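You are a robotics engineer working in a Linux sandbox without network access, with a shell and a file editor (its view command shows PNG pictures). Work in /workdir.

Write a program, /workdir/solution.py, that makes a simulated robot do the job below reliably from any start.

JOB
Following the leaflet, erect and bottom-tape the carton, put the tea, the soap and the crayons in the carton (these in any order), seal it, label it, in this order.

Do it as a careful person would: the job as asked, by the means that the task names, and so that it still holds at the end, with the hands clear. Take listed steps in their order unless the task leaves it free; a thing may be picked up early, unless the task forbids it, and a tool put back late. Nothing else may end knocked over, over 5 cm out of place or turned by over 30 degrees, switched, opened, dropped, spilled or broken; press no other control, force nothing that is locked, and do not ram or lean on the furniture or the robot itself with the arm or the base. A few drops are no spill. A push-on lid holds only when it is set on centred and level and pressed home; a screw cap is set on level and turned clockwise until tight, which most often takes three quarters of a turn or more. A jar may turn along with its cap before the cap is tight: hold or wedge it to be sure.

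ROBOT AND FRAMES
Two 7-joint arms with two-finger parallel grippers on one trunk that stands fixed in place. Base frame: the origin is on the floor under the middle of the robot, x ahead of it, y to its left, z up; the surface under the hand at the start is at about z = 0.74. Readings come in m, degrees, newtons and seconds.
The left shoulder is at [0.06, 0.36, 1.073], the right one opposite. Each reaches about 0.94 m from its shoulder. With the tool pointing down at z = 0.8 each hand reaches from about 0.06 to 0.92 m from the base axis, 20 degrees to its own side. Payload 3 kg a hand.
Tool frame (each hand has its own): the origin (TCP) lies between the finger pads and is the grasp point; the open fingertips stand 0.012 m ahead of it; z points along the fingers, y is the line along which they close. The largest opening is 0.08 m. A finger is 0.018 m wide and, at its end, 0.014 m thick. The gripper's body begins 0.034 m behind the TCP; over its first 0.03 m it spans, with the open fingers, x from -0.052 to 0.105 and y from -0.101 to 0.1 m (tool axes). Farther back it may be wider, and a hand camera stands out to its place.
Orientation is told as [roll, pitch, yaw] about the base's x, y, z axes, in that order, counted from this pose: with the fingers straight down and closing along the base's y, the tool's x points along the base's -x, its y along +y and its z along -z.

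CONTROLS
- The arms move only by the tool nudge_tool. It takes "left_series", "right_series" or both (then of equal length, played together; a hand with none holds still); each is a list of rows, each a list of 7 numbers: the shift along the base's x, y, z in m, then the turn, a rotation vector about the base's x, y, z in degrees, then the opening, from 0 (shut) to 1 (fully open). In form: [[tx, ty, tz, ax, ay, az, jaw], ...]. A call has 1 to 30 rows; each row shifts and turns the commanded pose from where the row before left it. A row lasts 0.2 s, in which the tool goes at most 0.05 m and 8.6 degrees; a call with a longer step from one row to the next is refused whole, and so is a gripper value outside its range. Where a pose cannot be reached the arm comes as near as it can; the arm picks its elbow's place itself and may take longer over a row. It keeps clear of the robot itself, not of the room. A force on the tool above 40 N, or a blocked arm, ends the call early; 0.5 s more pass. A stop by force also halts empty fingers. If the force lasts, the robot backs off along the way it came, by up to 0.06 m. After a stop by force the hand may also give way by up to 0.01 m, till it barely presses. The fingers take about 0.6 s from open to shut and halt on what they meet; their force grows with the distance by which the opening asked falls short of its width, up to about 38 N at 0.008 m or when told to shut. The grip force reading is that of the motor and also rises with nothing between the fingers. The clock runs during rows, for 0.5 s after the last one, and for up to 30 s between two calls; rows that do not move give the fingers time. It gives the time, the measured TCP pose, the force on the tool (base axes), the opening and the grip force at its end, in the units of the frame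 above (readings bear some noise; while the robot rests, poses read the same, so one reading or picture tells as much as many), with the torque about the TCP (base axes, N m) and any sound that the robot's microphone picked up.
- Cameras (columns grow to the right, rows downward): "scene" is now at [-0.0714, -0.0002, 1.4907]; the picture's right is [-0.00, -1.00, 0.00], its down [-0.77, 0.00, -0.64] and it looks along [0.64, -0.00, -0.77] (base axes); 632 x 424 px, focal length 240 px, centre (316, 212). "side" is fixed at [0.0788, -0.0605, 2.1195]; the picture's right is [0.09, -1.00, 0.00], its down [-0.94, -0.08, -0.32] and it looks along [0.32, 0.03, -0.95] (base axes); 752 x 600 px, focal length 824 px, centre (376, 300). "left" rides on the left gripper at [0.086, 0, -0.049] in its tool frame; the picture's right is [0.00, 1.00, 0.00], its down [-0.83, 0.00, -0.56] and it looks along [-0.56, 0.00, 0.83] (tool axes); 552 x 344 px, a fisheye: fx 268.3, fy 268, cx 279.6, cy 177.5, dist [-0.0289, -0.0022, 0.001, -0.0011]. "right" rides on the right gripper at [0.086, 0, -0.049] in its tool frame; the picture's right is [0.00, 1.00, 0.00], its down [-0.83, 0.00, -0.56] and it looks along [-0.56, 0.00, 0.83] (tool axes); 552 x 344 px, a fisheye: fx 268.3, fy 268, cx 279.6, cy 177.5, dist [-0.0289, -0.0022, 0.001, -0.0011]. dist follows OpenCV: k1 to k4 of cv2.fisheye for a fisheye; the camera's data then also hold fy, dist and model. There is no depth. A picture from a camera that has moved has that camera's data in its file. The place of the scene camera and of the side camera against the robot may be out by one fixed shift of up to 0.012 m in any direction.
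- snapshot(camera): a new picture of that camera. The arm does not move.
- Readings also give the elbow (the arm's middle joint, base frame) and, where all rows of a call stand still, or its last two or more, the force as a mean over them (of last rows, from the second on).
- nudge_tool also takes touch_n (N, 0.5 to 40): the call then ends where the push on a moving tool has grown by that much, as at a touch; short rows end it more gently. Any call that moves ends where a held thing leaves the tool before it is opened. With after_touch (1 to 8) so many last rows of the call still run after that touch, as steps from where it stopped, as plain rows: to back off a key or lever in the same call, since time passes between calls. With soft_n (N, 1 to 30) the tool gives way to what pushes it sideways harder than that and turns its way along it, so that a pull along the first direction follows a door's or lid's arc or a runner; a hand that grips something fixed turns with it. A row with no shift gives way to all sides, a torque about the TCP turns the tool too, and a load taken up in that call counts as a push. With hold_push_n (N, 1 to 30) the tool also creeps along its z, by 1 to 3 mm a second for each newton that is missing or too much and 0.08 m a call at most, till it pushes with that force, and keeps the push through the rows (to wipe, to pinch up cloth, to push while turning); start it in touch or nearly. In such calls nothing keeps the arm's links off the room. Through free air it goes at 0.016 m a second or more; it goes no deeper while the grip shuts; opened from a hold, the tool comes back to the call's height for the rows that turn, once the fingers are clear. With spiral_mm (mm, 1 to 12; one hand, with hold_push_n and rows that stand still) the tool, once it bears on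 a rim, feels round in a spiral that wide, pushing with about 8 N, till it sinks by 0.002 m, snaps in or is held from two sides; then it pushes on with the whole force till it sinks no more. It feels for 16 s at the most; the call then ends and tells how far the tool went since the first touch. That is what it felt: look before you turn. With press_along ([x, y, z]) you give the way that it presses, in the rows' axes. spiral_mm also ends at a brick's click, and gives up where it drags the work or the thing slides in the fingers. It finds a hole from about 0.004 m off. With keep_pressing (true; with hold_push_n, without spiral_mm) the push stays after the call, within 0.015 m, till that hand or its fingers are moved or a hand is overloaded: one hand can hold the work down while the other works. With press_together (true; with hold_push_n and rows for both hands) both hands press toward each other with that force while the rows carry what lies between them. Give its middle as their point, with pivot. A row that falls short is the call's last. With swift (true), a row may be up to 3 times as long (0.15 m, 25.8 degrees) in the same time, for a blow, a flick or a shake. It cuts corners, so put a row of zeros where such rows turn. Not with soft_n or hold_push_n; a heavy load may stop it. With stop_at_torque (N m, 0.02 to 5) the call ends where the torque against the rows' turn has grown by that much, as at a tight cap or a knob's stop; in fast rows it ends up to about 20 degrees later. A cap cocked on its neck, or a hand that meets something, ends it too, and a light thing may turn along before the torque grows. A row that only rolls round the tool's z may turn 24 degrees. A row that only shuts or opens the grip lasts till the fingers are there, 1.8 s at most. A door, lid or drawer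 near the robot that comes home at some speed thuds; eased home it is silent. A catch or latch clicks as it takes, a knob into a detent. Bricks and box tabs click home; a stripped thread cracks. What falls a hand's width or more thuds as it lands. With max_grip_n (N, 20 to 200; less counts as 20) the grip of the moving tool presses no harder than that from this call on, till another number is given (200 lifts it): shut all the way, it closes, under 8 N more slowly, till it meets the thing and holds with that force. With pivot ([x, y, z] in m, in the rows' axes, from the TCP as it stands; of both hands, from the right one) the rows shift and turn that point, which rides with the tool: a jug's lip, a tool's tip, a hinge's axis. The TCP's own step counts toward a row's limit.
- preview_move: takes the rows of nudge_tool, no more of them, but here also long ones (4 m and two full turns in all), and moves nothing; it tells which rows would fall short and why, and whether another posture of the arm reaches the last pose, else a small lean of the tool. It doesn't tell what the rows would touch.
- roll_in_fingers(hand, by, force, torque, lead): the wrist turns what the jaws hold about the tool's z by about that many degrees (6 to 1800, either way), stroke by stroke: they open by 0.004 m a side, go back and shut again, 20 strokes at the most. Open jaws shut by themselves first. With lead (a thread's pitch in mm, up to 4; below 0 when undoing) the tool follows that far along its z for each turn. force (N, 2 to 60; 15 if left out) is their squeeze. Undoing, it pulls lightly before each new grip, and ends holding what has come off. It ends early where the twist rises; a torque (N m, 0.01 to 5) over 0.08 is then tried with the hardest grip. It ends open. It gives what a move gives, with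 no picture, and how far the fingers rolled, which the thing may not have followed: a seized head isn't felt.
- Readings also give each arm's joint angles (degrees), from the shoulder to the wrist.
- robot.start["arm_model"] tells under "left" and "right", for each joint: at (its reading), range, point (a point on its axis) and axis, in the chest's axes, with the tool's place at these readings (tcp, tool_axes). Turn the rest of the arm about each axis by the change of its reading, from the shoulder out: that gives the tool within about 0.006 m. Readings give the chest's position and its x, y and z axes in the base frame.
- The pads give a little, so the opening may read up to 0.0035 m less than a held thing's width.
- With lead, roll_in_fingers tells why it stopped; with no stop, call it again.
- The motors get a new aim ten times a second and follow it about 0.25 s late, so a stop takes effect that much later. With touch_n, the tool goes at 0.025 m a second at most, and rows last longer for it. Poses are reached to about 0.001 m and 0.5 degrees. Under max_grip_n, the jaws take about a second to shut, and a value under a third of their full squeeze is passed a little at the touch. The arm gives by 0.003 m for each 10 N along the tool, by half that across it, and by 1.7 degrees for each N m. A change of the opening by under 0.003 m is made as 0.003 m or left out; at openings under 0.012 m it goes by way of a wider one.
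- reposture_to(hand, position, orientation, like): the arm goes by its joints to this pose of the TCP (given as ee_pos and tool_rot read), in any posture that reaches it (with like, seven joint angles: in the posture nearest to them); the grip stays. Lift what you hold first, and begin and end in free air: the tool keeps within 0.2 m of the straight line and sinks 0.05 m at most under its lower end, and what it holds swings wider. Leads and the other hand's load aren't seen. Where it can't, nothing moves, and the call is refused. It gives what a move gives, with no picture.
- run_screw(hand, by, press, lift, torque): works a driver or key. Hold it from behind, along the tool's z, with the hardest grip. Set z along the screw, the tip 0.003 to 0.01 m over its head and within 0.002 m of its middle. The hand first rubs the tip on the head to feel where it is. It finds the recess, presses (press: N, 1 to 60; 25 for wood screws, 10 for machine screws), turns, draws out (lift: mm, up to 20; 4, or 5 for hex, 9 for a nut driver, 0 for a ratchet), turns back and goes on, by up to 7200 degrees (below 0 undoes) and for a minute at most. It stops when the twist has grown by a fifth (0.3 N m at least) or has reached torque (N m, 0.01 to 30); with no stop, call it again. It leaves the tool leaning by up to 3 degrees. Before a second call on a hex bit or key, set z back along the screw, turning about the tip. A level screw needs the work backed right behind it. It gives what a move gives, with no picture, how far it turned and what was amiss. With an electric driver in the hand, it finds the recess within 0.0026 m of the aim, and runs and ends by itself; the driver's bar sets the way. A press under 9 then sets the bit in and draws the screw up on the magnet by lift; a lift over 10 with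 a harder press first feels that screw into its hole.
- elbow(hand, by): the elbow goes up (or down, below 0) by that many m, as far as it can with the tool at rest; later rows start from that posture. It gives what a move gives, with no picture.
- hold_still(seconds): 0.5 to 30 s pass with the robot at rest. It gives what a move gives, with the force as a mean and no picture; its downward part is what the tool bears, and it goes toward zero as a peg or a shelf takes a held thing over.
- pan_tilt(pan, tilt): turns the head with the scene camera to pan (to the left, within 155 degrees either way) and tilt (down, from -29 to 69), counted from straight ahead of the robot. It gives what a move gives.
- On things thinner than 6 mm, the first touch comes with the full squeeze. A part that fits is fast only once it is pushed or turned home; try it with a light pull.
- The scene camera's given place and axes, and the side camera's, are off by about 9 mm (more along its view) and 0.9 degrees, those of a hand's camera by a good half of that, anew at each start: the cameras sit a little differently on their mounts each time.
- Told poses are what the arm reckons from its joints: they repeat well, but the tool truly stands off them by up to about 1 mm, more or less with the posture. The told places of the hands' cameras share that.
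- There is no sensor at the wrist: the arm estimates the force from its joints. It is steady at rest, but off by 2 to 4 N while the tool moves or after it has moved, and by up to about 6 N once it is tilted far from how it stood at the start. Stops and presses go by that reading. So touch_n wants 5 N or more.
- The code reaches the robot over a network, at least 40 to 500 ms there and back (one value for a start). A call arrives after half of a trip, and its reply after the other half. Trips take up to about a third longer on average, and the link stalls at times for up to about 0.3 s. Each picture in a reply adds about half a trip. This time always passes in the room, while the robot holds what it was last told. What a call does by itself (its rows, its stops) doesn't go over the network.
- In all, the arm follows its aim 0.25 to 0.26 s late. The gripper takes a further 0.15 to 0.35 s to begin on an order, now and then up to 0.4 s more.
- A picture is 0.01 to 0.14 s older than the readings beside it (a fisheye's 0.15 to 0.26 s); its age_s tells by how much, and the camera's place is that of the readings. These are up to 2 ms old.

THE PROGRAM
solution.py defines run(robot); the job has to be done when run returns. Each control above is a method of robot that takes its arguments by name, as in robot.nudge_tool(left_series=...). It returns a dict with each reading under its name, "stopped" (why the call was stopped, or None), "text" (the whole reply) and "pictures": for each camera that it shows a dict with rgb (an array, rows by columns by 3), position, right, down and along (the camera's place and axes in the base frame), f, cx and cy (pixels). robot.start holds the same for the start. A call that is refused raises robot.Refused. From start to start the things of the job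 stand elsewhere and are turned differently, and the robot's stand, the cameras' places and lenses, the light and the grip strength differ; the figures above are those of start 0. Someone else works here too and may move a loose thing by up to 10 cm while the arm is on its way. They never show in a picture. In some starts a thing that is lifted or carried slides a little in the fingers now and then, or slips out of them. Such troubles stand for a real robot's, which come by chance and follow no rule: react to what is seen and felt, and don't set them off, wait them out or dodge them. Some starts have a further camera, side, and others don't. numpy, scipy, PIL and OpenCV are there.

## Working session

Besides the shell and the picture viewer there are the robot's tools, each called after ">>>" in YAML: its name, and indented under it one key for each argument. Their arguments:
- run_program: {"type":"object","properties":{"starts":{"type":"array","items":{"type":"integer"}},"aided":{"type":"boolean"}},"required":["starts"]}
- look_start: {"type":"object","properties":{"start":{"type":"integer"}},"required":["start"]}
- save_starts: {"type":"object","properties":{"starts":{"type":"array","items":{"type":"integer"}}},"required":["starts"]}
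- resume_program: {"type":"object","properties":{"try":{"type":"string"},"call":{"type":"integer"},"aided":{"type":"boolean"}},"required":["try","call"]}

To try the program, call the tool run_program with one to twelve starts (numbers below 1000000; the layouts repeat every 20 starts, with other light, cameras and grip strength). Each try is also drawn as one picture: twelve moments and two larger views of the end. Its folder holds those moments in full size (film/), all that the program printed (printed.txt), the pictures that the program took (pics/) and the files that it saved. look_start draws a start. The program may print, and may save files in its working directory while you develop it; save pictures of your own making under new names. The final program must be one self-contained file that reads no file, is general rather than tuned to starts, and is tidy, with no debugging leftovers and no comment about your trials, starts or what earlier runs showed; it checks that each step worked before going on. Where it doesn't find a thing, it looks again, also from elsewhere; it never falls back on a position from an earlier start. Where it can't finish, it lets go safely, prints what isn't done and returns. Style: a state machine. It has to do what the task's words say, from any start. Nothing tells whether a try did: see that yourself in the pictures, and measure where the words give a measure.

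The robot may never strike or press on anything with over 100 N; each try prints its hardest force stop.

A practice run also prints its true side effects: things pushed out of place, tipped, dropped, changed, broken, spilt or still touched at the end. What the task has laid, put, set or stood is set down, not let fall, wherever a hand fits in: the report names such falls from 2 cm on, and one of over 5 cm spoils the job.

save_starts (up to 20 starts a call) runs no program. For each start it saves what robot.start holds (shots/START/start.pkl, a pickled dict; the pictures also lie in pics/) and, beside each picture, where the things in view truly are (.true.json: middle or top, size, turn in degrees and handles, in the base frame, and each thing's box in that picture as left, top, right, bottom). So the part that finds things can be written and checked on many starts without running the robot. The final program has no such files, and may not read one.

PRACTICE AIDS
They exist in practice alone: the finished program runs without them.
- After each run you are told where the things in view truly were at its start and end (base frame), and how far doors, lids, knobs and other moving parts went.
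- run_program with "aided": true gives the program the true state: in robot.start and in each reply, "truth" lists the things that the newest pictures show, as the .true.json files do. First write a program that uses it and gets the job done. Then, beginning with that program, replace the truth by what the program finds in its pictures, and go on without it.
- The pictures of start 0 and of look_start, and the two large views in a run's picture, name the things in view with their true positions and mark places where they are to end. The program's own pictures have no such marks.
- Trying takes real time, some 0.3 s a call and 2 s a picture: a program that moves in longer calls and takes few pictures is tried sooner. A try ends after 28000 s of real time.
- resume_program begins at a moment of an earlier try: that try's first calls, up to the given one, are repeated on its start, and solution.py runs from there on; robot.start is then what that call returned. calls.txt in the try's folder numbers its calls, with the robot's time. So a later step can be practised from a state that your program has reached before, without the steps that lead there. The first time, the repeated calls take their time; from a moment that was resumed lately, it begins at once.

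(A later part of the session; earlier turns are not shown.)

>>> resume_program:
  try: "073_start63"
  call: 434
  aided: true

```text
start 63: the program ran to its end; ended at 1081 s after 103 calls; force stops 0; side effects: none; picture: runs/083_start63/film.png
truly, at the start (base frame, m): tea middle [0.534, -0.035, 0.77], turned 101.0 degrees; carton inside top [0.445, 0.25, 0.813], turned -90.0 degrees; soap middle [0.355, -0.08, 0.757], turned -178.0 degrees; crayons middle [0.459, -0.301, 0.754], turned 99.0 degrees; return waybill middle [0.565, -0.19, 0.815], turned -90.0 degrees; label feeder middle [0.591, -0.19, 0.777], turned -90.0 degrees; carton right wall middle [0.49, 0.08, 0.744], turned to 2.0 degrees (shut 90.0, open 0.0); carton left top flap middle [0.572, 0.28, 0.748], turned to 0.0 degrees (shut 90.0, open 0.0); carton back top flap middle [0.576, 0.11, 0.751], turned to 0.0 degrees (shut 90.0, open 0.0); red tape gun middle [0.534, 0.504, 0.769], turned 10.0 degrees; carton back wall middle [0.49, 0.11, 0.751], turned to 178.0 degrees (shut 90.0, open 0.0); carton left wall middle [0.49, 0.28, 0.748], turned to 2.0 degrees (shut 90.0, open 0.0); carton front top flap middle [0.576, 0.25, 0.742], turned to 0.0 degrees (shut 90.0, open 0.0); carton right bottom flap middle [0.408, 0.08, 0.744], turned to -0.0 degrees (shut 90.0, open 0.0); carton back bottom flap middle [0.404, 0.11, 0.751], turned to 0.0 degrees (shut 90.0, open 0.0); carton left bottom flap middle [0.408, 0.28, 0.748], turned to 0.0 degrees (shut 90.0, open 0.0)
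truly, at the end (base frame, m): carton middle [0.511, 0.191, 0.792], turned -13.0 degrees; tea middle [0.448, 0.135, 0.777], turned -103.0 degrees; crayons middle [0.538, 0.113, 0.795], turned 77.0 degrees; return waybill middle [0.565, -0.19, 0.815], turned -90.0 degrees; red tape gun middle [0.533, 0.508, 0.769], turned 12.0 degrees; carton back top flap middle [0.489, 0.071, 0.872], turned to 36.8 degrees (shut 90.0, open 0.0); carton left top flap middle [0.433, 0.137, 0.84], turned to 88.4 degrees (shut 90.0, open 0.0); carton front top flap middle [0.505, 0.168, 0.869], turned to 42.7 degrees (shut 90.0, open 0.0); carton back wall middle [0.485, 0.05, 0.792], turned to 92.7 degrees (shut 90.0, open 0.0); carton right top flap middle [0.562, 0.104, 0.84], turned to 88.3 degrees (shut 90.0, open 0.0); carton left wall middle [0.398, 0.143, 0.792], turned to 87.3 degrees (shut 90.0, open 0.0); carton right bottom flap middle [0.562, 0.104, 0.745], turned to 89.7 degrees (shut 90.0, open 0.0); carton front bottom flap middle [0.502, 0.157, 0.742], turned to 90.0 degrees (shut 90.0, open 0.0); label feeder middle [0.591, -0.19, 0.777], turned -90.0 degrees
truly, parts that move: carton right wall turns from 90 (shut) to 0 (open) degrees: 2 at the start, 2 to 87.3 on the way, 87.3 at the end; carton left top flap turns from 90 (shut) to 0 (open) degrees: 0 at the start, 0 to 88.4 on the way, 88.4 at the end; carton back top flap turns from 90 (shut) to 0 (open) degrees: 0 at the start, 0 to 36.8 on the way, 36.8 at the end; carton back wall turns from 90 (shut) to 0 (open) degrees: 178 at the start, 92.7 to 178 on the way, 92.7 at the end; carton left wall turns from 90 (shut) to 0 (open) degrees: 2 at the start, 2 to 87.3 on the way, 87.3 at the end; carton front top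 flap turns from 90 (shut) to 0 (open) degrees: 0 at the start, 0 to 42.7 on the way, 42.7 at the end; carton right bottom flap turns from 90 (shut) to 0 (open) degrees: -0 at the start, -0 to 89.7 on the way, 89.7 at the end; carton back bottom flap turns from 90 (shut) to 0 (open) degrees: 0 at the start, 0 to 0 on the way, 0 at the end
Not done: tape the top, label the carton
```

```bash
cd /workdir; bash L 083 434 | grep -v snapshots | cut -c1-150 | grep -v "repos\|+6 \|+7 "
```

```text
/workdir/runs/083_start63
   see gun  533 509 10 False err -0.9 1.8 0.4 (0.86, 0.68, 9157, True) (0.89, 0.78, 6338, True)
443 replace_gun+8 t841 L F1,0,0 w22.1 
444 replace_gun+10 t847 L F-1,1,-5 w21.8 
445 replace_gun+10 t850 L F2,0,-6 w21.8 
446 replace_gun+12 t856 L F0,-2,-4 w21.8 
447 replace_gun+12 t863 L F-1,3,2 w22.1 
448 replace_gun+13 t864 L F0,1,1 w43.9 
   see gun  502 470 62 True ERR 1.5 5.0 0.6 (-0.25, 0.22, -556, False) (0.8, 0.72, 6608, True)
458 replace_gun+8 t884 L F2,0,1 w21.8 
459 replace_gun+10 t891 L F-1,0,-5 w21.8 
460 replace_gun+10 t893 L F-2,-2,-6 w21.8 
461 replace_gun+12 t900 L F-1,1,-5 w21.8 
462 replace_gun+12 t906 L F-2,1,1 w21.8 
463 replace_gun+13 t907 L F0,0,0 w43.9 
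   see gun  534 507 12 False err -0.7 0.1 -0.5 (0.86, 0.67, 9041, True) (0.85, 0.79, 6424, True)
   see gun  534 507 12 False err -0.7 0.1 -0.5 (0.86, 0.67, 9132, True) (0.88, 0.79, 6488, True)
475 replace_gun+8 t926 L F0,0,1 w22.1 
476 replace_gun+10 t932 L F0,0,-4 w22.1 
477 replace_gun+10 t935 L F0,0,-7 w21.8 
478 replace_gun+12 t941 L F0,2,6 w22.1 
479 replace_gun+12 t946 L F-1,-1,3 w22.1 
480 replace_gun+13 t948 L F-1,-1,-1 w43.9 
   see gun  503 500 -45 False err -1.0 2.0 0.0 (0.79, 0.7, 8974, True) (0.73, 0.82, 6288, True)
490 replace_gun+8 t963 L F-2,0,2 w22.1 
491 replace_gun+10 t970 L F0,1,-4 w21.8 
492 replace_gun+10 t972 L F0,1,-3 w21.8 
493 replace_gun+12 t979 L F-5,1,4 w22.1 
494 replace_gun+12 t984 L F0,1,3 w21.8 
495 replace_gun+13 t985 L F0,1,-1 w43.9 
   see gun  538 514 11 False err -0.7 1.1 -0.1 (0.86, 0.72, 9421, True) (0.89, 0.83, 6725, True)
   see gun  539 514 11 False err -0.4 1.1 -0.1 (0.87, 0.72, 9417, True) (0.9, 0.83, 6734, True)
507 replace_gun+8 t1003 L F-1,-1,0 w22.1 
508 replace_gun+10 t1011 L F-1,2,-4 w21.8 
509 replace_gun+10 t1013 L F0,-1,-6 w21.8 
510 replace_gun+12 t1020 L F-1,0,-1 w21.8 
511 replace_gun+12 t1026 L F-2,-1,0 w22.1 
512 replace_gun+12 t1027 L F-2,0,2 w21.8 
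513 replace_gun+13 t1028 L F0,0,0 w43.9 
   see gun  539 482 171 True ERR -5.0 2.1 -0.2 (-0.19, 0.27, -516, False) (0.77, 0.75, 4679, True)
526 replace_gun+8 t1049 L F-1,0,0 w21.8 
527 replace_gun+10 t1055 L F0,-1,-3 w21.8 
528 replace_gun+10 t1058 L F0,-1,-3 w21.8 
529 replace_gun+12 t1065 L F0,0,-6 w21.8 
530 replace_gun+12 t1071 L F0,2,-1 w22.1 
531 replace_gun+12 t1073 L F-2,0,-2 w21.8 
532 replace_gun+13 t1074 L F-2,0,0 w43.9 
   see gun  532 510 12 False err -0.9 1.6 0.0 (0.86, 0.67, 9093, True) (0.87, 0.8, 6454, True)
!! Not done: tape the top, label the carton
real 187 cpu 11
```

```bash
cd /workdir; ./B
```

```text
(no output)
```

>>> run_program:
  starts: [63,66,75,79,84,87,89,90,93,94,96,98]
  aided: true

```text
start 63: the program ran to its end; ended at 1156 s after 630 calls; force stops 0; side effects: none; picture: runs/084_start63/film.png
truly, at the start (base frame, m): tea middle [0.534, -0.035, 0.77], turned 101.0 degrees; carton inside top [0.445, 0.25, 0.813], turned -90.0 degrees; soap middle [0.355, -0.08, 0.757], turned -178.0 degrees; crayons middle [0.459, -0.301, 0.754], turned 99.0 degrees; return waybill middle [0.565, -0.19, 0.815], turned -90.0 degrees; label feeder middle [0.591, -0.19, 0.777], turned -90.0 degrees; carton right wall middle [0.49, 0.08, 0.744], turned to 2.0 degrees (shut 90.0, open 0.0); carton left top flap middle [0.572, 0.28, 0.748], turned to 0.0 degrees (shut 90.0, open 0.0); carton back top flap middle [0.576, 0.11, 0.751], turned to 0.0 degrees (shut 90.0, open 0.0); red tape gun middle [0.534, 0.504, 0.769], turned 10.0 degrees; carton back wall middle [0.49, 0.11, 0.751], turned to 178.0 degrees (shut 90.0, open 0.0); carton left wall middle [0.49, 0.28, 0.748], turned to 2.0 degrees (shut 90.0,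 open 0.0); carton front top flap middle [0.576, 0.25, 0.742], turned to 0.0 degrees (shut 90.0, open 0.0); carton right bottom flap middle [0.408, 0.08, 0.744], turned to -0.0 degrees (shut 90.0, open 0.0); carton back bottom flap middle [0.404, 0.11, 0.751], turned to 0.0 degrees (shut 90.0, open 0.0); carton left bottom flap middle [0.408, 0.28, 0.748], turned to 0.0 degrees (shut 90.0, open 0.0)
truly, at the end (base frame, m): carton middle [0.485, 0.161, 0.792], turned -14.0 degrees; tea middle [0.422, 0.105, 0.777], turned -104.0 degrees; carton inside top [0.468, 0.091, 0.748], turned -14.0 degrees; soap middle [0.51, 0.083, 0.764], turned 76.0 degrees; crayons middle [0.51, 0.082, 0.795], turned 76.0 degrees; return waybill middle [0.478, 0.124, 0.845], turned 73.0 degrees; red tape gun middle [0.534, 0.507, 0.769], turned 10.0 degrees; label feeder middle [0.591, -0.19, 0.777], turned -90.0 degrees
truly, parts that move: carton right wall turns from 90 (shut) to 0 (open) degrees: 2 at the start, 2 to 135 on the way, 87.3 at the end; carton left top flap turns from 90 (shut) to 0 (open) degrees: 0 at the start, -1.4 to 111.2 on the way, 89.9 at the end; carton back top flap turns from 90 (shut) to 0 (open) degrees: 0 at the start, -116.2 to 90.3 on the way, 90.2 at the end; carton back wall turns from 90 (shut) to 0 (open) degrees: 178 at the start, 45 to 178 on the way, 92.7 at the end; carton left wall turns from 90 (shut) to 0 (open) degrees: 2 at the start, 2 to 135 on the way, 87.3 at the end; carton front top flap turns from 90 (shut) to 0 (open) degrees: 0 at the start, -117 to 91 on the way, 90.2 at the end; carton right bottom flap turns from 90 (shut) to 0 (open) degrees: -0 at the start, -0 to 108.9 on the way, 89.7 at the end; carton back bottom flap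 turns from 90 (shut) to 0 (open) degrees: 0 at the start, -80.1 to 90.3 on the way, 90 at the end
The carton is packed, sealed and labelled.

start 66: the program ran to its end; ended at 1646 s after 780 calls; force stops 1, the hardest at 40 N; side effects: none; picture: runs/084_start66/film.png
truly, at the start (base frame, m): tea middle [0.306, -0.112, 0.77], turned 101.0 degrees; carton inside top [0.393, 0.232, 0.813], turned -111.0 degrees; soap middle [0.299, -0.223, 0.757], turned -1.0 degrees; crayons middle [0.378, -0.338, 0.754], turned 12.0 degrees; return waybill middle [0.505, -0.139, 0.815], turned -93.0 degrees; label feeder middle [0.532, -0.14, 0.777], turned -93.0 degrees; carton left top flap middle [0.522, 0.214, 0.748], turned to 0.0 degrees (shut 90.0, open 0.0); carton left wall middle [0.446, 0.244, 0.748], turned to 2.0 degrees (shut 90.0, open 0.0); carton front top flap middle [0.515, 0.184, 0.742], turned to 0.0 degrees (shut 90.0, open 0.0); carton left bottom flap middle [0.369, 0.274, 0.748], turned to 0.0 degrees (shut 90.0, open 0.0); carton front bottom flap middle [0.354, 0.247, 0.742], turned to 0.0 degrees (shut 90.0, open 0.0); red tape gun middle [0.458, 0.442, 0.769], turned -1.0 degrees; carton back top flap middle [0.464, 0.054, 0.751], turned to 0.0 degrees (shut 90.0, open 0.0); carton back wall middle [0.384, 0.085, 0.751], turned to 178.0 degrees (shut 90.0, open 0.0); carton back bottom flap middle [0.303, 0.117, 0.751], turned to 0.0 degrees (shut 90.0, open 0.0); carton right top flap middle [0.449, 0.027, 0.744], turned to -0.0 degrees (shut 90.0, open 0.0)
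truly, at the end (base frame, m): carton middle [0.462, 0.198, 0.792], turned -19.0 degrees; tea middle [0.391, 0.148, 0.777], turned -109.0 degrees; carton inside top [0.439, 0.13, 0.748], turned -19.0 degrees; soap middle [0.475, 0.12, 0.764], turned -109.0 degrees; crayons middle [0.481, 0.119, 0.795], turned -109.0 degrees; return waybill middle [0.449, 0.165, 0.845], turned 71.0 degrees; red tape gun middle [0.456, 0.444, 0.769], turned -1.0 degrees; label feeder middle [0.532, -0.14, 0.777], turned -93.0 degrees
truly, parts that move: carton left top flap turns from 90 (shut) to 0 (open) degrees: 0 at the start, -1 to 111.1 on the way, 89.9 at the end; carton left wall turns from 90 (shut) to 0 (open) degrees: 2 at the start, 2 to 135 on the way, 87.8 at the end; carton front top flap turns from 90 (shut) to 0 (open) degrees: 0 at the start, -117.1 to 91 on the way, 90.2 at the end; carton left bottom flap turns from 90 (shut) to 0 (open) degrees: 0 at the start, 0 to 110 on the way, 89.7 at the end; carton front bottom flap turns from 90 (shut) to 0 (open) degrees: 0 at the start, -78 to 90.9 on the way, 90 at the end; carton back top flap turns from 90 (shut) to 0 (open) degrees: 0 at the start, -115 to 90.4 on the way, 90.2 at the end; carton back wall turns from 90 (shut) to 0 (open) degrees: 178 at the start, 45 to 178 on the way, 92.2 at the end; carton back bottom flap turns from 90 (shut) to 0 (open) degrees: 0 at the start, -81 to 90.3 on the way, 90 at the end
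pack: stopped in row 3 (right hand): the force on the tool passed its limit at 40 N (the readings are from after the stop); the commanded pose is now the measured one
take_gun: stopped in row 18 (left hand): the held thing left the tool; the commanded pose is now the measured one
replace_gun: the left hand cannot reach its pose
replace_gun: the left hand cannot reach its pose
replace_gun: the left hand cannot reach its pose
replace_gun: the left hand cannot reach its pose
The carton is packed, sealed and labelled.

start 75: the program ran to its end; ended at 1192 s after 629 calls; force stops 0; side effects: none; picture: runs/084_start75/film.png
truly, at the start (base frame, m): tea middle [0.499, -0.058, 0.77], turned 86.0 degrees; carton inside top [0.496, 0.282, 0.813], turned -141.0 degrees; soap middle [0.364, -0.069, 0.757], turned -91.0 degrees; crayons middle [0.354, -0.272, 0.754], turned -43.0 degrees; return waybill middle [0.583, -0.201, 0.815], turned -72.0 degrees; label feeder middle [0.608, -0.193, 0.777], turned -72.0 degrees; red tape gun middle [0.497, 0.483, 0.769], turned 12.0 degrees; carton left bottom flap middle [0.496, 0.33, 0.748], turned to 0.0 degrees (shut 90.0, open 0.0); carton front bottom flap middle [0.47, 0.314, 0.742], turned to 0.0 degrees (shut 90.0, open 0.0); carton left wall middle [0.548, 0.266, 0.748], turned to 2.0 degrees (shut 90.0, open 0.0); carton left top flap middle [0.6, 0.202, 0.748], turned to 0.0 degrees (shut 90.0, open 0.0); carton back top flap middle [0.47, 0.092, 0.751], turned to 0.0 degrees (shut 90.0, open 0.0); carton right top flap middle [0.444, 0.076, 0.744], turned to -0.0 degrees (shut 90.0, open 0.0); carton front top flap middle [0.579, 0.18, 0.742], turned to 0.0 degrees (shut 90.0, open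 0.0); carton back bottom flap middle [0.361, 0.226, 0.751], turned to 0.0 degrees (shut 90.0, open 0.0); leaflet middle [0.808, 0.236, 0.873], turned -83.0 degrees
truly, at the end (base frame, m): carton middle [0.476, 0.08, 0.792], turned -15.0 degrees; tea middle [0.41, 0.026, 0.777], turned -105.0 degrees; carton inside top [0.457, 0.01, 0.748], turned -15.0 degrees; soap middle [0.498, 0.003, 0.764], turned -105.0 degrees; crayons middle [0.5, 0.002, 0.795], turned -106.0 degrees; return waybill middle [0.466, 0.049, 0.845], turned 74.0 degrees; red tape gun middle [0.499, 0.484, 0.769], turned 11.0 degrees; carton back top flap middle [0.452, -0.026, 0.843], turned to 90.2 degrees (shut 90.0, open 0.0); label feeder middle [0.608, -0.193, 0.777], turned -72.0 degrees
truly, parts that move: carton left bottom flap turns from 90 (shut) to 0 (open) degrees: 0 at the start, 0 to 114.5 on the way, 89.7 at the end; carton front bottom flap turns from 90 (shut) to 0 (open) degrees: 0 at the start, -79 to 91 on the way, 90 at the end; carton left wall turns from 90 (shut) to 0 (open) degrees: 2 at the start, 2 to 135 on the way, 87.9 at the end; carton left top flap turns from 90 (shut) to 0 (open) degrees: 0 at the start, -1.1 to 108.1 on the way, 89.9 at the end; carton back top flap turns from 90 (shut) to 0 (open) degrees: 0 at the start, -115.2 to 90.3 on the way, 90.2 at the end; carton right top flap turns from 90 (shut) to 0 (open) degrees: -0 at the start, -0 to 107.5 on the way, 89.9 at the end; carton front top flap turns from 90 (shut) to 0 (open) degrees: 0 at the start, -116.2 to 91 on the way, 90.2 at the end; carton back bottom flap turns from 90 (shut) to 0 (open) degrees: 0 at the start, -80.7 to 90.5 on the way, 90 at the end
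The carton is packed, sealed and labelled.

start 79: the program ran to its end; ended at 1343 s after 697 calls; force stops 2, the hardest at 40 N; side effects: none; picture: runs/084_start79/film.png
truly, at the start (base frame, m): tea middle [0.355, 0.012, 0.77], turned 58.0 degrees; carton inside top [0.413, 0.331, 0.813], turned -110.0 degrees; soap middle [0.573, -0.003, 0.757], turned 156.0 degrees; crayons middle [0.342, -0.205, 0.754], turned 17.0 degrees; return waybill middle [0.496, -0.146, 0.815], turned -108.0 degrees; carton left wall middle [0.465, 0.345, 0.748], turned to 2.0 degrees (shut 90.0, open 0.0); carton left top flap middle [0.543, 0.317, 0.748], turned to 0.0 degrees (shut 90.0, open 0.0); label feeder middle [0.521, -0.154, 0.777], turned -108.0 degrees; carton front top flap middle [0.537, 0.287, 0.742], turned to 0.0 degrees (shut 90.0, open 0.0); carton left bottom flap middle [0.388, 0.372, 0.748], turned to 0.0 degrees (shut 90.0, open 0.0); carton front bottom flap middle [0.374, 0.345, 0.742], turned to 0.0 degrees (shut 90.0, open 0.0); carton back wall middle [0.409, 0.184, 0.751], turned to 178.0 degrees (shut 90.0, open 0.0); carton back top flap middle [0.49, 0.156, 0.751], turned to 0.0 degrees (shut 90.0, open 0.0); carton right top flap middle [0.476, 0.129, 0.744], turned to -0.0 degrees (shut 90.0, open 0.0); carton back bottom flap middle [0.327, 0.213, 0.751], turned to 0.0 degrees (shut 90.0, open 0.0); carton right wall middle [0.398, 0.156, 0.744], turned to 2.0 degrees (shut 90.0, open 0.0)
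truly, at the end (base frame, m): carton middle [0.442, 0.208, 0.792], turned -19.0 degrees; tea middle [0.372, 0.16, 0.777], turned -109.0 degrees; carton inside top [0.418, 0.14, 0.748], turned -19.0 degrees; return waybill middle [0.432, 0.174, 0.845], turned 70.0 degrees; red tape gun middle [0.473, 0.603, 0.769], turned -5.0 degrees; label feeder middle [0.521, -0.154, 0.777], turned -108.0 degrees
truly, parts that move: carton left wall turns from 90 (shut) to 0 (open) degrees: 2 at the start, 2 to 135 on the way, 87.6 at the end; carton left top flap turns from 90 (shut) to 0 (open) degrees: 0 at the start, -1.3 to 110.5 on the way, 89.9 at the end; carton front top flap turns from 90 (shut) to 0 (open) degrees: 0 at the start, -114.8 to 90.9 on the way, 90.2 at the end; carton left bottom flap turns from 90 (shut) to 0 (open) degrees: 0 at the start, 0 to 108.2 on the way, 89.7 at the end; carton front bottom flap turns from 90 (shut) to 0 (open) degrees: 0 at the start, -78.2 to 90.8 on the way, 90 at the end; carton back wall turns from 90 (shut) to 0 (open) degrees: 178 at the start, 45 to 178 on the way, 92.4 at the end; carton back top flap turns from 90 (shut) to 0 (open) degrees: 0 at the start, -111.3 to 90.3 on the way, 90.2 at the end; carton right top flap turns from 90 (shut) to 0 (open) degrees: -0 at the start, -0 to 107.7 on the way, 89.9 at the end
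make_room: stopped in row 4 (right hand): the held thing left the tool; the commanded pose is now the measured one
take_gun: stopped in row 7 (left hand): the held thing left the tool; the commanded pose is now the measured one
pack: stopped in row 5 (right hand): the held thing left the tool; the commanded pose is now the measured one
recover: stopped in row 1 (right hand): the force on the tool passed its limit at 40 N (the readings are from after the stop); the commanded pose is now the measured one
The carton is packed, sealed and labelled.

start 84: the program ran to its end; ended at 561 s after 305 calls; force stops 0; side effects: none; picture: runs/084_start84/film.png
truly, at the start (base frame, m): carton middle [0.559, 0.389, 0.742], turned 0.0 degrees; tea middle [0.534, 0.15, 0.77], turned 125.0 degrees; carton inside top [0.559, 0.345, 0.813], turned 0.0 degrees; soap middle [0.57, 0.039, 0.757], turned -109.0 degrees; crayons middle [0.454, -0.15, 0.754], turned 48.0 degrees; return waybill middle [0.602, -0.144, 0.815], turned -65.0 degrees; label feeder middle [0.626, -0.133, 0.777], turned -65.0 degrees; carton left wall middle [0.528, 0.389, 0.748], turned to 2.0 degrees (shut 90.0, open 0.0); carton left top flap middle [0.528, 0.472, 0.748], turned to 0.0 degrees (shut 90.0, open 0.0); carton left bottom flap middle [0.529, 0.307, 0.748], turned to 0.0 degrees (shut 90.0, open 0.0); carton front top flap middle [0.558, 0.476, 0.742], turned to 0.0 degrees (shut 90.0, open 0.0); carton front bottom flap middle [0.559, 0.303, 0.742], turned to 0.0 degrees (shut 90.0, open 0.0); carton back wall middle [0.698, 0.39, 0.751], turned to 178.0 degrees (shut 90.0, open 0.0); carton back top flap middle [0.698, 0.477, 0.751], turned to 0.0 degrees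 (shut 90.0, open 0.0); carton back bottom flap middle [0.699, 0.304, 0.751], turned to 0.0 degrees (shut 90.0, open 0.0); carton right bottom flap middle [0.729, 0.308, 0.744], turned to -0.0 degrees (shut 90.0, open 0.0)
truly, at the end (base frame, m): carton middle [0.504, 0.357, 0.861], turned 170.0 degrees; tea middle [0.69, 0.0, 0.77], turned 150.0 degrees; carton inside top [0.492, 0.287, 0.906], turned 170.0 degrees; soap middle [0.78, -0.211, 0.757], turned 0.0 degrees; crayons middle [0.454, -0.15, 0.754], turned 48.0 degrees; return waybill middle [0.602, -0.144, 0.815], turned -65.0 degrees; carton front bottom flap middle [0.508, 0.381, 0.939], turned to -41.6 degrees (shut 90.0, open 0.0); carton right bottom flap middle [0.416, 0.298, 0.929], turned to 53.9 degrees (shut 90.0, open 0.0); carton left bottom flap middle [0.589, 0.27, 0.944], turned to 0.0 degrees (shut 90.0, open 0.0); carton right wall middle [0.388, 0.304, 0.861], turned to 87.4 degrees (shut 90.0, open 0.0)
truly, parts that move: carton left wall turns from 90 (shut) to 0 (open) degrees: 2 at the start, 2 to 135 on the way, 87.4 at the end; carton left top flap turns from 90 (shut) to 0 (open) degrees: 0 at the start, -0.7 to 0 on the way, -0.7 at the end; carton left bottom flap turns from 90 (shut) to 0 (open) degrees: 0 at the start, 0 to 0 on the way, 0 at the end; carton front top flap turns from 90 (shut) to 0 (open) degrees: 0 at the start, 0 to 1.9 on the way, 1.4 at the end; carton front bottom flap turns from 90 (shut) to 0 (open) degrees: 0 at the start, -78.5 to 0.4 on the way, -41.6 at the end; carton back wall turns from 90 (shut) to 0 (open) degrees: 178 at the start, 45 to 178 on the way, 92.6 at the end; carton back top flap turns from 90 (shut) to 0 (open) degrees: 0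 at the start, -0.1 to 5.5 on the way, 0.8 at the end; carton back bottom flap turns from 90 (shut) to 0 (open) degrees: 0 at the start, -80.2 to 0 on the way, -43.5 at the end
fold_ends: the right hand cannot reach its pose
fold_ends: the right hand cannot reach its pose
fold_ends: the right hand cannot reach its pose
fold_ends: the right hand cannot reach its pose
fold_ends: the right hand cannot reach its pose
fold_ends: the right hand cannot reach its pose
fold_ends: the right hand cannot reach its pose
fold_ends: the right hand cannot reach its pose
Not done: tape the bottom, pack the tea, pack the soap, pack the crayons, tape the top, label the carton

start 87: the program ran to its end; ended at 1452 s after 804 calls; force stops 1, the hardest at 46 N; side effects: none; picture: runs/084_start87/film.png
truly, at the start (base frame, m): tea middle [0.468, -0.125, 0.77], turned -87.0 degrees; carton inside top [0.463, 0.163, 0.813], turned -104.0 degrees; soap middle [0.399, -0.213, 0.757], turned -78.0 degrees; crayons middle [0.408, -0.337, 0.754], turned 113.0 degrees; return waybill middle [0.566, -0.345, 0.815], turned -71.0 degrees; carton left top flap middle [0.593, 0.161, 0.748], turned to 0.0 degrees (shut 90.0, open 0.0); carton left wall middle [0.513, 0.181, 0.748], turned to 2.0 degrees (shut 90.0, open 0.0); carton front top flap middle [0.59, 0.131, 0.742], turned to 0.0 degrees (shut 90.0, open 0.0); red tape gun middle [0.567, 0.356, 0.769], turned 6.0 degrees; label feeder middle [0.591, -0.337, 0.777], turned -71.0 degrees; carton left bottom flap middle [0.433, 0.201, 0.748], turned to 0.0 degrees (shut 90.0, open 0.0); carton front bottom flap middle [0.422, 0.173, 0.742], turned to 0.0 degrees (shut 90.0, open 0.0); carton back top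 flap middle [0.556, -0.005, 0.751], turned to 0.0 degrees (shut 90.0, open 0.0); carton back wall middle [0.472, 0.016, 0.751], turned to 178.0 degrees (shut 90.0, open 0.0); leaflet middle [0.822, -0.035, 0.873], turned -96.0 degrees; carton right wall middle [0.465, -0.013, 0.744], turned to 2.0 degrees (shut 90.0, open 0.0)
truly, at the end (base frame, m): carton middle [0.455, 0.019, 0.792], turned 1.0 degrees; tea middle [0.407, -0.053, 0.777], turned 91.0 degrees; carton inside top [0.457, -0.052, 0.748], turned 1.0 degrees; soap middle [0.498, -0.05, 0.764], turned -89.0 degrees; crayons middle [0.502, -0.051, 0.795], turned -89.0 degrees; return waybill middle [0.457, -0.019, 0.845], turned 92.0 degrees; carton back top flap middle [0.465, -0.088, 0.843], turned to 90.2 degrees (shut 90.0, open 0.0); label feeder middle [0.591, -0.337, 0.777], turned -71.0 degrees; carton back wall middle [0.466, -0.124, 0.792], turned to 92.8 degrees (shut 90.0, open 0.0); carton left top flap middle [0.394, -0.053, 0.839], turned to 89.9 degrees (shut 90.0, open 0.0); carton right top flap middle [0.527, -0.052, 0.839], turned to 89.9 degrees (shut 90.0, open 0.0); carton front top flap middle [0.456, -0.016, 0.843], turned to 90.2 degrees (shut 90.0, open 0.0)
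truly, parts that move: carton left top flap turns from 90 (shut) to 0 (open) degrees: 0 at the start, -0.9 to 110.5 on the way, 89.9 at the end; carton left wall turns from 90 (shut) to 0 (open) degrees: 2 at the start, 2 to 135 on the way, 87.2 at the end; carton front top flap turns from 90 (shut) to 0 (open) degrees: 0 at the start, -115.4 to 90.9 on the way, 90.2 at the end; carton left bottom flap turns from 90 (shut) to 0 (open) degrees: 0 at the start, 0 to 110.4 on the way, 89.7 at the end; carton front bottom flap turns from 90 (shut) to 0 (open) degrees: 0 at the start, -79.6 to 90.9 on the way, 90 at the end; carton back top flap turns from 90 (shut) to 0 (open) degrees: 0 at the start, -116.1 to 90.4 on the way, 90.2 at the end; carton back wall turns from 90 (shut) to 0 (open) degrees: 178 at the start, 45 to 178 on the way, 92.8 at the end; carton right wall turns from 90 (shut) to 0 (open) degrees: 2 at the start, 2 to 135 on the way, 87.2 at the end
make_room: stopped in row 5 (right hand): the held thing left the tool; the commanded pose is now the measured one
pack: stopped in row 6 (right hand): the held thing left the tool; the commanded pose is now the measured one
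tape: stopped in row 2 (left hand): the force on the tool passed its limit at 46 N (the readings are from after the stop); the commanded pose is now the measured one
The carton is packed, sealed and labelled.

start 89: the program ran to its end; ended at 1355 s after 683 calls; force stops 0; side effects: none; picture: runs/084_start89/film.png
truly, at the start (base frame, m): tea middle [0.517, -0.103, 0.77], turned -28.0 degrees; carton inside top [0.524, 0.219, 0.813], turned -79.0 degrees; soap middle [0.39, -0.129, 0.757], turned -82.0 degrees; crayons middle [0.483, -0.244, 0.754], turned 70.0 degrees; return waybill middle [0.655, -0.103, 0.815], turned -81.0 degrees; carton left wall middle [0.562, 0.257, 0.748], turned to 2.0 degrees (shut 90.0, open 0.0); carton left bottom flap middle [0.481, 0.241, 0.748], turned to 0.0 degrees (shut 90.0, open 0.0); carton left top flap middle [0.643, 0.272, 0.748], turned to 0.0 degrees (shut 90.0, open 0.0); carton front bottom flap middle [0.483, 0.211, 0.742], turned to 0.0 degrees (shut 90.0, open 0.0); carton front top flap middle [0.652, 0.244, 0.742], turned to 0.0 degrees (shut 90.0, open 0.0); carton back wall middle [0.594, 0.09, 0.751], turned to 178.0 degrees (shut 90.0, open 0.0); carton back bottom flap middle [0.51, 0.073, 0.751], turned to 0.0 degrees (shut 90.0, open 0.0); label feeder middle [0.681, -0.099, 0.777], turned -81.0 degrees; carton back top flap middle [0.679, 0.106, 0.751], turned to 0.0 degrees (shut 90.0, open 0.0); red tape gun middle [0.567, 0.502, 0.769], turned 23.0 degrees; carton right bottom flap middle [0.519, 0.044, 0.744], turned to -0.0 degrees (shut 90.0, open 0.0)
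truly, at the end (base frame, m): carton middle [0.475, 0.21, 0.792], turned -14.0 degrees; tea middle [0.411, 0.153, 0.777], turned 76.0 degrees; carton inside top [0.458, 0.14, 0.748], turned -14.0 degrees; soap middle [0.501, 0.132, 0.764], turned -102.0 degrees; crayons middle [0.501, 0.13, 0.795], turned 76.0 degrees; return waybill middle [0.465, 0.173, 0.845], turned 76.0 degrees; red tape gun middle [0.57, 0.505, 0.769], turned 23.0 degrees
truly, parts that move: carton left wall turns from 90 (shut) to 0 (open) degrees: 2 at the start, 2 to 135 on the way, 87.8 at the end; carton left bottom flap turns from 90 (shut) to 0 (open) degrees: 0 at the start, 0 to 114.4 on the way, 89.7 at the end; carton left top flap turns from 90 (shut) to 0 (open) degrees: 0 at the start, -0.7 to 109 on the way, 89.9 at the end; carton front bottom flap turns from 90 (shut) to 0 (open) degrees: 0 at the start, -78.6 to 91 on the way, 90 at the end; carton front top flap turns from 90 (shut) to 0 (open) degrees: 0 at the start, -117.1 to 91 on the way, 90.2 at the end; carton back wall turns from 90 (shut) to 0 (open) degrees: 178 at the start, 45 to 178 on the way, 92.2 at the end; carton back bottom flap turns from 90 (shut) to 0 (open) degrees: 0 at the start, -80 to 90.3 on the way, 90 at the end; carton back top flap turns from 90 (shut) to 0 (open) degrees: 0 at the start, -116 to 90.3 on the way, 90.1 at the end
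The carton is packed, sealed and labelled.

start 90: the program ran to its end; ended at 2200 s after 1188 calls; force stops 0; side effects: none; picture: runs/084_start90/film.png
truly, at the start (base frame, m): tea middle [0.734, -0.096, 0.77], turned 19.0 degrees; carton inside top [0.594, 0.245, 0.813], turned -88.0 degrees; soap middle [0.515, -0.2, 0.757], turned -90.0 degrees; crayons middle [0.497, -0.355, 0.754], turned -38.0 degrees; return waybill middle [0.665, -0.24, 0.815], turned -90.0 degrees; label feeder middle [0.691, -0.24, 0.777], turned -90.0 degrees; carton left bottom flap middle [0.555, 0.274, 0.748], turned to 0.0 degrees (shut 90.0, open 0.0); carton left wall middle [0.637, 0.277, 0.748], turned to 2.0 degrees (shut 90.0, open 0.0); carton front bottom flap middle [0.552, 0.244, 0.742], turned to 0.0 degrees (shut 90.0, open 0.0); carton back bottom flap middle [0.557, 0.104, 0.751], turned to 0.0 degrees (shut 90.0, open 0.0); carton back wall middle [0.644, 0.107, 0.751], turned to 178.0 degrees (shut 90.0, open 0.0); carton left top flap middle [0.72, 0.28, 0.748], turned to 0.0 degrees (shut 90.0, open 0.0); carton front top flap middle [0.725, 0.25, 0.742], turned to 0.0 degrees (shut 90.0, open 0.0); carton right bottom flap middle [0.562, 0.074, 0.744], turned to -0.0 degrees (shut 90.0, open 0.0); carton right wall middle [0.645, 0.077, 0.744], turned to 2.0 degrees (shut 90.0, open 0.0); carton back top flap middle [0.73, 0.11, 0.751], turned to 0.0 degrees (shut 90.0, open 0.0)
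truly, at the end (base frame, m): carton middle [0.547, 0.091, 0.792], turned 1.0 degrees; tea middle [0.498, 0.019, 0.777], turned 91.0 degrees; carton inside top [0.548, 0.019, 0.748], turned 1.0 degrees; soap middle [0.591, 0.021, 0.764], turned -88.0 degrees; return waybill middle [0.545, 0.056, 0.845], turned 92.0 degrees
truly, parts that move: carton left bottom flap turns from 90 (shut) to 0 (open) degrees: 0 at the start, 0 to 110.5 on the way, 89.7 at the end; carton left wall turns from 90 (shut) to 0 (open) degrees: 2 at the start, 2 to 135 on the way, 87.3 at the end; carton front bottom flap turns from 90 (shut) to 0 (open) degrees: 0 at the start, -79 to 90.9 on the way, 90 at the end; carton back bottom flap turns from 90 (shut) to 0 (open) degrees: 0 at the start, -80.7 to 90.4 on the way, 90 at the end; carton back wall turns from 90 (shut) to 0 (open) degrees: 178 at the start, 45 to 178 on the way, 92.7 at the end; carton left top flap turns from 90 (shut) to 0 (open) degrees: 0 at the start, -1.3 to 110.3 on the way, 90 at the end; carton front top flap turns from 90 (shut) to 0 (open) degrees: 0 at the start, -117.2 to 90.9 on the way, 90.3 at the end; carton right bottom flap turns from 90 (shut) to 0 (open) degrees: -0 at the start, -0 to 108.2 on the way, 89.8 at the end
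tape: the gun has slipped in the fingers
tape: the gun has slipped in the fingers
tape: the gun has slipped in the fingers
tape: there is nothing under the left hand
tape: the gun has slipped in the fingers
tape: the gun has slipped in the fingers
Not done: tape the bottom, tape the top

start 93: the program ran to its end; ended at 1605 s after 814 calls; force stops 1, the hardest at 41 N; side effects: none; picture: runs/084_start93/film.png
truly, at the start (base frame, m): carton middle [0.638, 0.242, 0.742], turned 93.0 degrees; tea middle [0.61, 0.072, 0.77], turned -47.0 degrees; carton inside top [0.682, 0.244, 0.813], turned 93.0 degrees; soap middle [0.554, -0.193, 0.757], turned 145.0 degrees; crayons middle [0.536, -0.05, 0.754], turned 23.0 degrees; return waybill middle [0.664, -0.109, 0.815], turned -89.0 degrees; label feeder middle [0.691, -0.108, 0.777], turned -89.0 degrees; carton back top flap middle [0.544, 0.376, 0.751], turned to 0.0 degrees (shut 90.0, open 0.0); carton back wall middle [0.63, 0.381, 0.751], turned to 178.0 degrees (shut 90.0, open 0.0); carton front top flap middle [0.552, 0.237, 0.742], turned to 0.0 degrees (shut 90.0, open 0.0); carton left top flap middle [0.557, 0.207, 0.748], turned to 0.0 degrees (shut 90.0, open 0.0); carton left wall middle [0.64, 0.212, 0.748], turned to 2.0 degrees (shut 90.0, open 0.0); carton back bottom flap middle [0.716, 0.386, 0.751], turned to 0.0 degrees (shut 90.0, open 0.0); carton front bottom flap middle [0.724, 0.247, 0.742], turned to 0.0 degrees (shut 90.0, open 0.0); carton left bottom flap middle [0.722, 0.216, 0.748], turned to 0.0 degrees (shut 90.0, open 0.0); red tape gun middle [0.603, 0.586, 0.769], turned 12.0 degrees
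truly, at the end (base frame, m): carton middle [0.525, 0.218, 0.792], turned -9.0 degrees; tea middle [0.465, 0.157, 0.777], turned 80.0 degrees; carton inside top [0.514, 0.147, 0.748], turned -9.0 degrees; soap middle [0.556, 0.142, 0.764], turned 80.0 degrees; crayons middle [0.559, 0.142, 0.795], turned -98.0 degrees; return waybill middle [0.517, 0.183, 0.845], turned 81.0 degrees; red tape gun middle [0.606, 0.591, 0.769], turned 12.0 degrees
truly, parts that move: carton back top flap turns from 90 (shut) to 0 (open) degrees: 0 at the start, -115.8 to 90.3 on the way, 90.2 at the end; carton back wall turns from 90 (shut) to 0 (open) degrees: 178 at the start, 45 to 178 on the way, 91.7 at the end; carton front top flap turns from 90 (shut) to 0 (open) degrees: 0 at the start, -116.1 to 91.1 on the way, 90.2 at the end; carton left top flap turns from 90 (shut) to 0 (open) degrees: 0 at the start, -1.2 to 108.5 on the way, 89.9 at the end; carton left wall turns from 90 (shut) to 0 (open) degrees: 2 at the start, 2 to 135 on the way, 88.3 at the end; carton back bottom flap turns from 90 (shut) to 0 (open) degrees: 0 at the start, -80.7 to 90.6 on the way, 90 at the end; carton front bottom flap turns from 90 (shut) to 0 (open) degrees: 0 at the start, -78.2 to 91 on the way, 90 at the end; carton left bottom flap turns from 90 (shut) to 0 (open) degrees: 0 at the start, 0 to 115.2 on the way, 89.7 at the end
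tape: stopped in row 3 (left hand): the force on the tool passed its limit at 41 N (the readings are from after the stop); the commanded pose is now the measured one
The carton is packed, sealed and labelled.

start 94: the program ran to its end; ended at 384 s after 209 calls; force stops 0; side effects: none; picture: runs/084_start94/film.png
truly, at the start (base frame, m): carton middle [0.456, 0.254, 0.742], turned -6.0 degrees; tea middle [0.515, -0.09, 0.77], turned 55.0 degrees; carton inside top [0.451, 0.209, 0.813], turned -6.0 degrees; soap middle [0.623, -0.059, 0.757], turned 162.0 degrees; crayons middle [0.444, -0.225, 0.754], turned -91.0 degrees; return waybill middle [0.59, -0.257, 0.815], turned -111.0 degrees; label feeder middle [0.615, -0.266, 0.777], turned -111.0 degrees; carton back wall middle [0.595, 0.24, 0.751], turned to 178.0 degrees (shut 90.0, open 0.0); carton back top flap middle [0.603, 0.326, 0.751], turned to 0.0 degrees (shut 90.0, open 0.0); carton back bottom flap middle [0.587, 0.154, 0.751], turned to 0.0 degrees (shut 90.0, open 0.0); carton right bottom flap middle [0.617, 0.155, 0.744], turned to -0.0 degrees (shut 90.0, open 0.0); carton front top flap middle [0.464, 0.34, 0.742], turned to 0.0 degrees (shut 90.0, open 0.0); carton left wall middle [0.426, 0.257, 0.748], turned to 2.0 degrees (shut 90.0, open 0.0); red tape gun middle [0.597, 0.472, 0.769], turned -10.0 degrees; carton left top flap middle [0.434, 0.339, 0.748], turned to 0.0 degrees (shut 90.0, open 0.0); carton front bottom flap middle [0.447, 0.168, 0.742], turned to 0.0 degrees (shut 90.0, open 0.0)
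truly, at the end (base frame, m): carton middle [0.456, 0.254, 0.742], turned -6.0 degrees; tea middle [0.515, -0.09, 0.77], turned 55.0 degrees; carton inside top [0.451, 0.209, 0.813], turned -6.0 degrees; soap middle [0.623, -0.059, 0.757], turned 162.0 degrees; crayons middle [0.444, -0.225, 0.754], turned -91.0 degrees; return waybill middle [0.59, -0.257, 0.815], turned -111.0 degrees; label feeder middle [0.615, -0.266, 0.777], turned -111.0 degrees; red tape gun middle [0.597, 0.472, 0.769], turned -10.0 degrees
truly, parts that move: carton back wall turns from 90 (shut) to 0 (open) degrees: 178 at the start, 178 to 178 on the way, 178 at the end; carton back top flap turns from 90 (shut) to 0 (open) degrees: 0 at the start, 0 to 0 on the way, 0 at the end; carton back bottom flap turns from 90 (shut) to 0 (open) degrees: 0 at the start, 0 to 0 on the way, 0 at the end; carton right bottom flap turns from 90 (shut) to 0 (open) degrees: -0 at the start, -0 to -0 on the way, -0 at the end; carton front top flap turns from 90 (shut) to 0 (open) degrees: 0 at the start, 0 to 0 on the way, 0 at the end; carton left wall turns from 90 (shut) to 0 (open) degrees: 2 at the start, 2 to 2 on the way, 2 at the end; carton left top flap turns from 90 (shut) to 0 (open) degrees: 0 at the start, 0 to 0 on the way, 0 at the end; carton front bottom flap turns from 90 (shut) to 0 (open) degrees: 0 at the start, 0 to 0 on the way, 0 at the end
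make_room: the tea has been moved
make_room: the tea has been moved
make_room: the tea has been moved
make_room: the tea has been moved
make_room: the tea has been moved
make_room: the tea has been moved
make_room: the tea has been moved
make_room: the tea has been moved
make_room: the tea has been moved
Not done: erect the carton, tape the bottom, pack the tea, pack the soap, pack the crayons, tape the top, label the carton

start 96: the program ran to its end; ended at 1404 s after 791 calls; force stops 0; side effects: none; picture: runs/084_start96/film.png
truly, at the start (base frame, m): carton middle [0.507, 0.292, 0.742], turned -4.0 degrees; tea middle [0.621, -0.004, 0.77], turned 48.0 degrees; carton inside top [0.503, 0.248, 0.813], turned -4.0 degrees; soap middle [0.419, 0.041, 0.757], turned -17.0 degrees; crayons middle [0.443, -0.099, 0.754], turned -70.0 degrees; return waybill middle [0.504, -0.304, 0.815], turned -114.0 degrees; label feeder middle [0.528, -0.315, 0.777], turned -114.0 degrees; carton left wall middle [0.477, 0.294, 0.748], turned to 2.0 degrees (shut 90.0, open 0.0); carton back wall middle [0.646, 0.282, 0.751], turned to 178.0 degrees (shut 90.0, open 0.0); carton left top flap middle [0.483, 0.377, 0.748], turned to 0.0 degrees (shut 90.0, open 0.0); carton front top flap middle [0.513, 0.378, 0.742], turned to 0.0 degrees (shut 90.0, open 0.0); carton back top flap middle [0.652, 0.368, 0.751], turned to 0.0 degrees (shut 90.0, open 0.0); carton left bottom flap middle [0.471, 0.212, 0.748], turned to 0.0 degrees (shut 90.0, open 0.0); carton front bottom flap middle [0.5, 0.206, 0.742], turned to 0.0 degrees (shut 90.0, open 0.0); carton back bottom flap middle [0.64, 0.196, 0.751], turned to 0.0 degrees (shut 90.0, open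 0.0); red tape gun middle [0.601, 0.482, 0.769], turned 7.0 degrees
truly, at the end (base frame, m): carton middle [0.511, 0.1, 0.792], turned 6.0 degrees; tea middle [0.469, 0.025, 0.777], turned 95.0 degrees; carton inside top [0.518, 0.029, 0.748], turned 6.0 degrees; soap middle [0.561, 0.035, 0.764], turned -84.0 degrees; crayons middle [0.563, 0.035, 0.795], turned -84.0 degrees; return waybill middle [0.516, 0.063, 0.845], turned 95.0 degrees; label feeder middle [0.528, -0.315, 0.777], turned -114.0 degrees; red tape gun middle [0.604, 0.483, 0.769], turned 5.0 degrees
truly, parts that move: carton left wall turns from 90 (shut) to 0 (open) degrees: 2 at the start, 2 to 135 on the way, 87.3 at the end; carton back wall turns from 90 (shut) to 0 (open) degrees: 178 at the start, 45 to 178 on the way, 92.7 at the end; carton left top flap turns from 90 (shut) to 0 (open) degrees: 0 at the start, -1.1 to 108.8 on the way, 89.9 at the end; carton front top flap turns from 90 (shut) to 0 (open) degrees: 0 at the start, -114.2 to 90.9 on the way, 90.2 at the end; carton back top flap turns from 90 (shut) to 0 (open) degrees: 0 at the start, -115.6 to 90.3 on the way, 90.2 at the end; carton left bottom flap turns from 90 (shut) to 0 (open) degrees: 0 at the start, 0 to 112 on the way, 89.7 at the end; carton front bottom flap turns from 90 (shut) to 0 (open) degrees: 0 at the start, -77.7 to 91 on the way, 90 at the end; carton back bottom flap turns from 90 (shut) to 0 (open) degrees: 0 at the start, -79.3 to 90.3 on the way, 90 at the end
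pack: stopped in row 4 (right hand): the held thing left the tool; the commanded pose is now the measured one
The carton is packed, sealed and labelled.

start 98: the program ran to its end; ended at 1285 s after 613 calls; force stops 0; side effects: none; picture: runs/084_start98/film.png
truly, at the start (base frame, m): tea middle [0.591, -0.108, 0.77], turned 54.0 degrees; carton inside top [0.395, 0.192, 0.813], turned -96.0 degrees; soap middle [0.438, -0.129, 0.757], turned -141.0 degrees; crayons middle [0.484, -0.317, 0.754], turned -113.0 degrees; return waybill middle [0.632, -0.262, 0.815], turned -59.0 degrees; label feeder middle [0.655, -0.248, 0.777], turned -59.0 degrees; carton left top flap middle [0.524, 0.208, 0.748], turned to 0.0 degrees (shut 90.0, open 0.0); carton front top flap middle [0.525, 0.178, 0.742], turned to 0.0 degrees (shut 90.0, open 0.0); carton left wall middle [0.442, 0.217, 0.748], turned to 2.0 degrees (shut 90.0, open 0.0); carton left bottom flap middle [0.36, 0.226, 0.748], turned to 0.0 degrees (shut 90.0, open 0.0); carton back top flap middle [0.509, 0.039, 0.751], turned to 0.0 degrees (shut 90.0, open 0.0); carton front bottom flap middle [0.353, 0.197, 0.742], turned to 0.0 degrees (shut 90.0, open 0.0); carton back wall middle [0.424, 0.048, 0.751], turned to 178.0 degrees (shut 90.0, open 0.0); red tape gun middle [0.537, 0.446, 0.769], turned 16.0 degrees; carton right top flap middle [0.502, 0.009, 0.744], turned to -0.0 degrees (shut 90.0, open 0.0); carton right wall middle [0.42, 0.018, 0.744], turned to 2.0 degrees (shut 90.0, open 0.0)
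truly, at the end (base frame, m): carton middle [0.442, 0.009, 0.792], turned 1.0 degrees; tea middle [0.393, -0.062, 0.777], turned -89.0 degrees; carton inside top [0.443, -0.063, 0.748], turned 1.0 degrees; soap middle [0.488, -0.061, 0.764], turned 91.0 degrees; crayons middle [0.489, -0.062, 0.795], turned -89.0 degrees; return waybill middle [0.445, -0.028, 0.845], turned 91.0 degrees; carton back top flap middle [0.449, -0.099, 0.843], turned to 90.2 degrees (shut 90.0, open 0.0); carton right top flap middle [0.512, -0.063, 0.839], turned to 89.9 degrees (shut 90.0, open 0.0); carton back wall middle [0.449, -0.135, 0.792], turned to 92.5 degrees (shut 90.0, open 0.0); carton left top flap middle [0.379, -0.063, 0.839], turned to 89.9 degrees (shut 90.0, open 0.0); carton front top flap middle [0.442, -0.027, 0.843], turned to 90.2 degrees (shut 90.0, open 0.0); red tape gun middle [0.539, 0.447, 0.769], turned 16.0 degrees; label feeder middle [0.655, -0.248, 0.777], turned -59.0 degrees
truly, parts that move: carton left top flap turns from 90 (shut) to 0 (open) degrees: 0 at the start, -0.8 to 109.1 on the way, 89.9 at the end; carton front top flap turns from 90 (shut) to 0 (open) degrees: 0 at the start, -115.3 to 90.9 on the way, 90.2 at the end; carton left wall turns from 90 (shut) to 0 (open) degrees: 2 at the start, 2 to 135 on the way, 87.5 at the end; carton left bottom flap turns from 90 (shut) to 0 (open) degrees: 0 at the start, 0 to 114.4 on the way, 89.7 at the end; carton back top flap turns from 90 (shut) to 0 (open) degrees: 0 at the start, -117 to 90.3 on the way, 90.2 at the end; carton front bottom flap turns from 90 (shut) to 0 (open) degrees: 0 at the start, -78.5 to 91 on the way, 90 at the end; carton back wall turns from 90 (shut) to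 0 (open) degrees: 178 at the start, 45 to 178 on the way, 92.5 at the end; carton right top flap turns from 90 (shut) to 0 (open) degrees: -0 at the start, -0 to 107.9 on the way, 89.9 at the end
The carton is packed, sealed and labelled.
```

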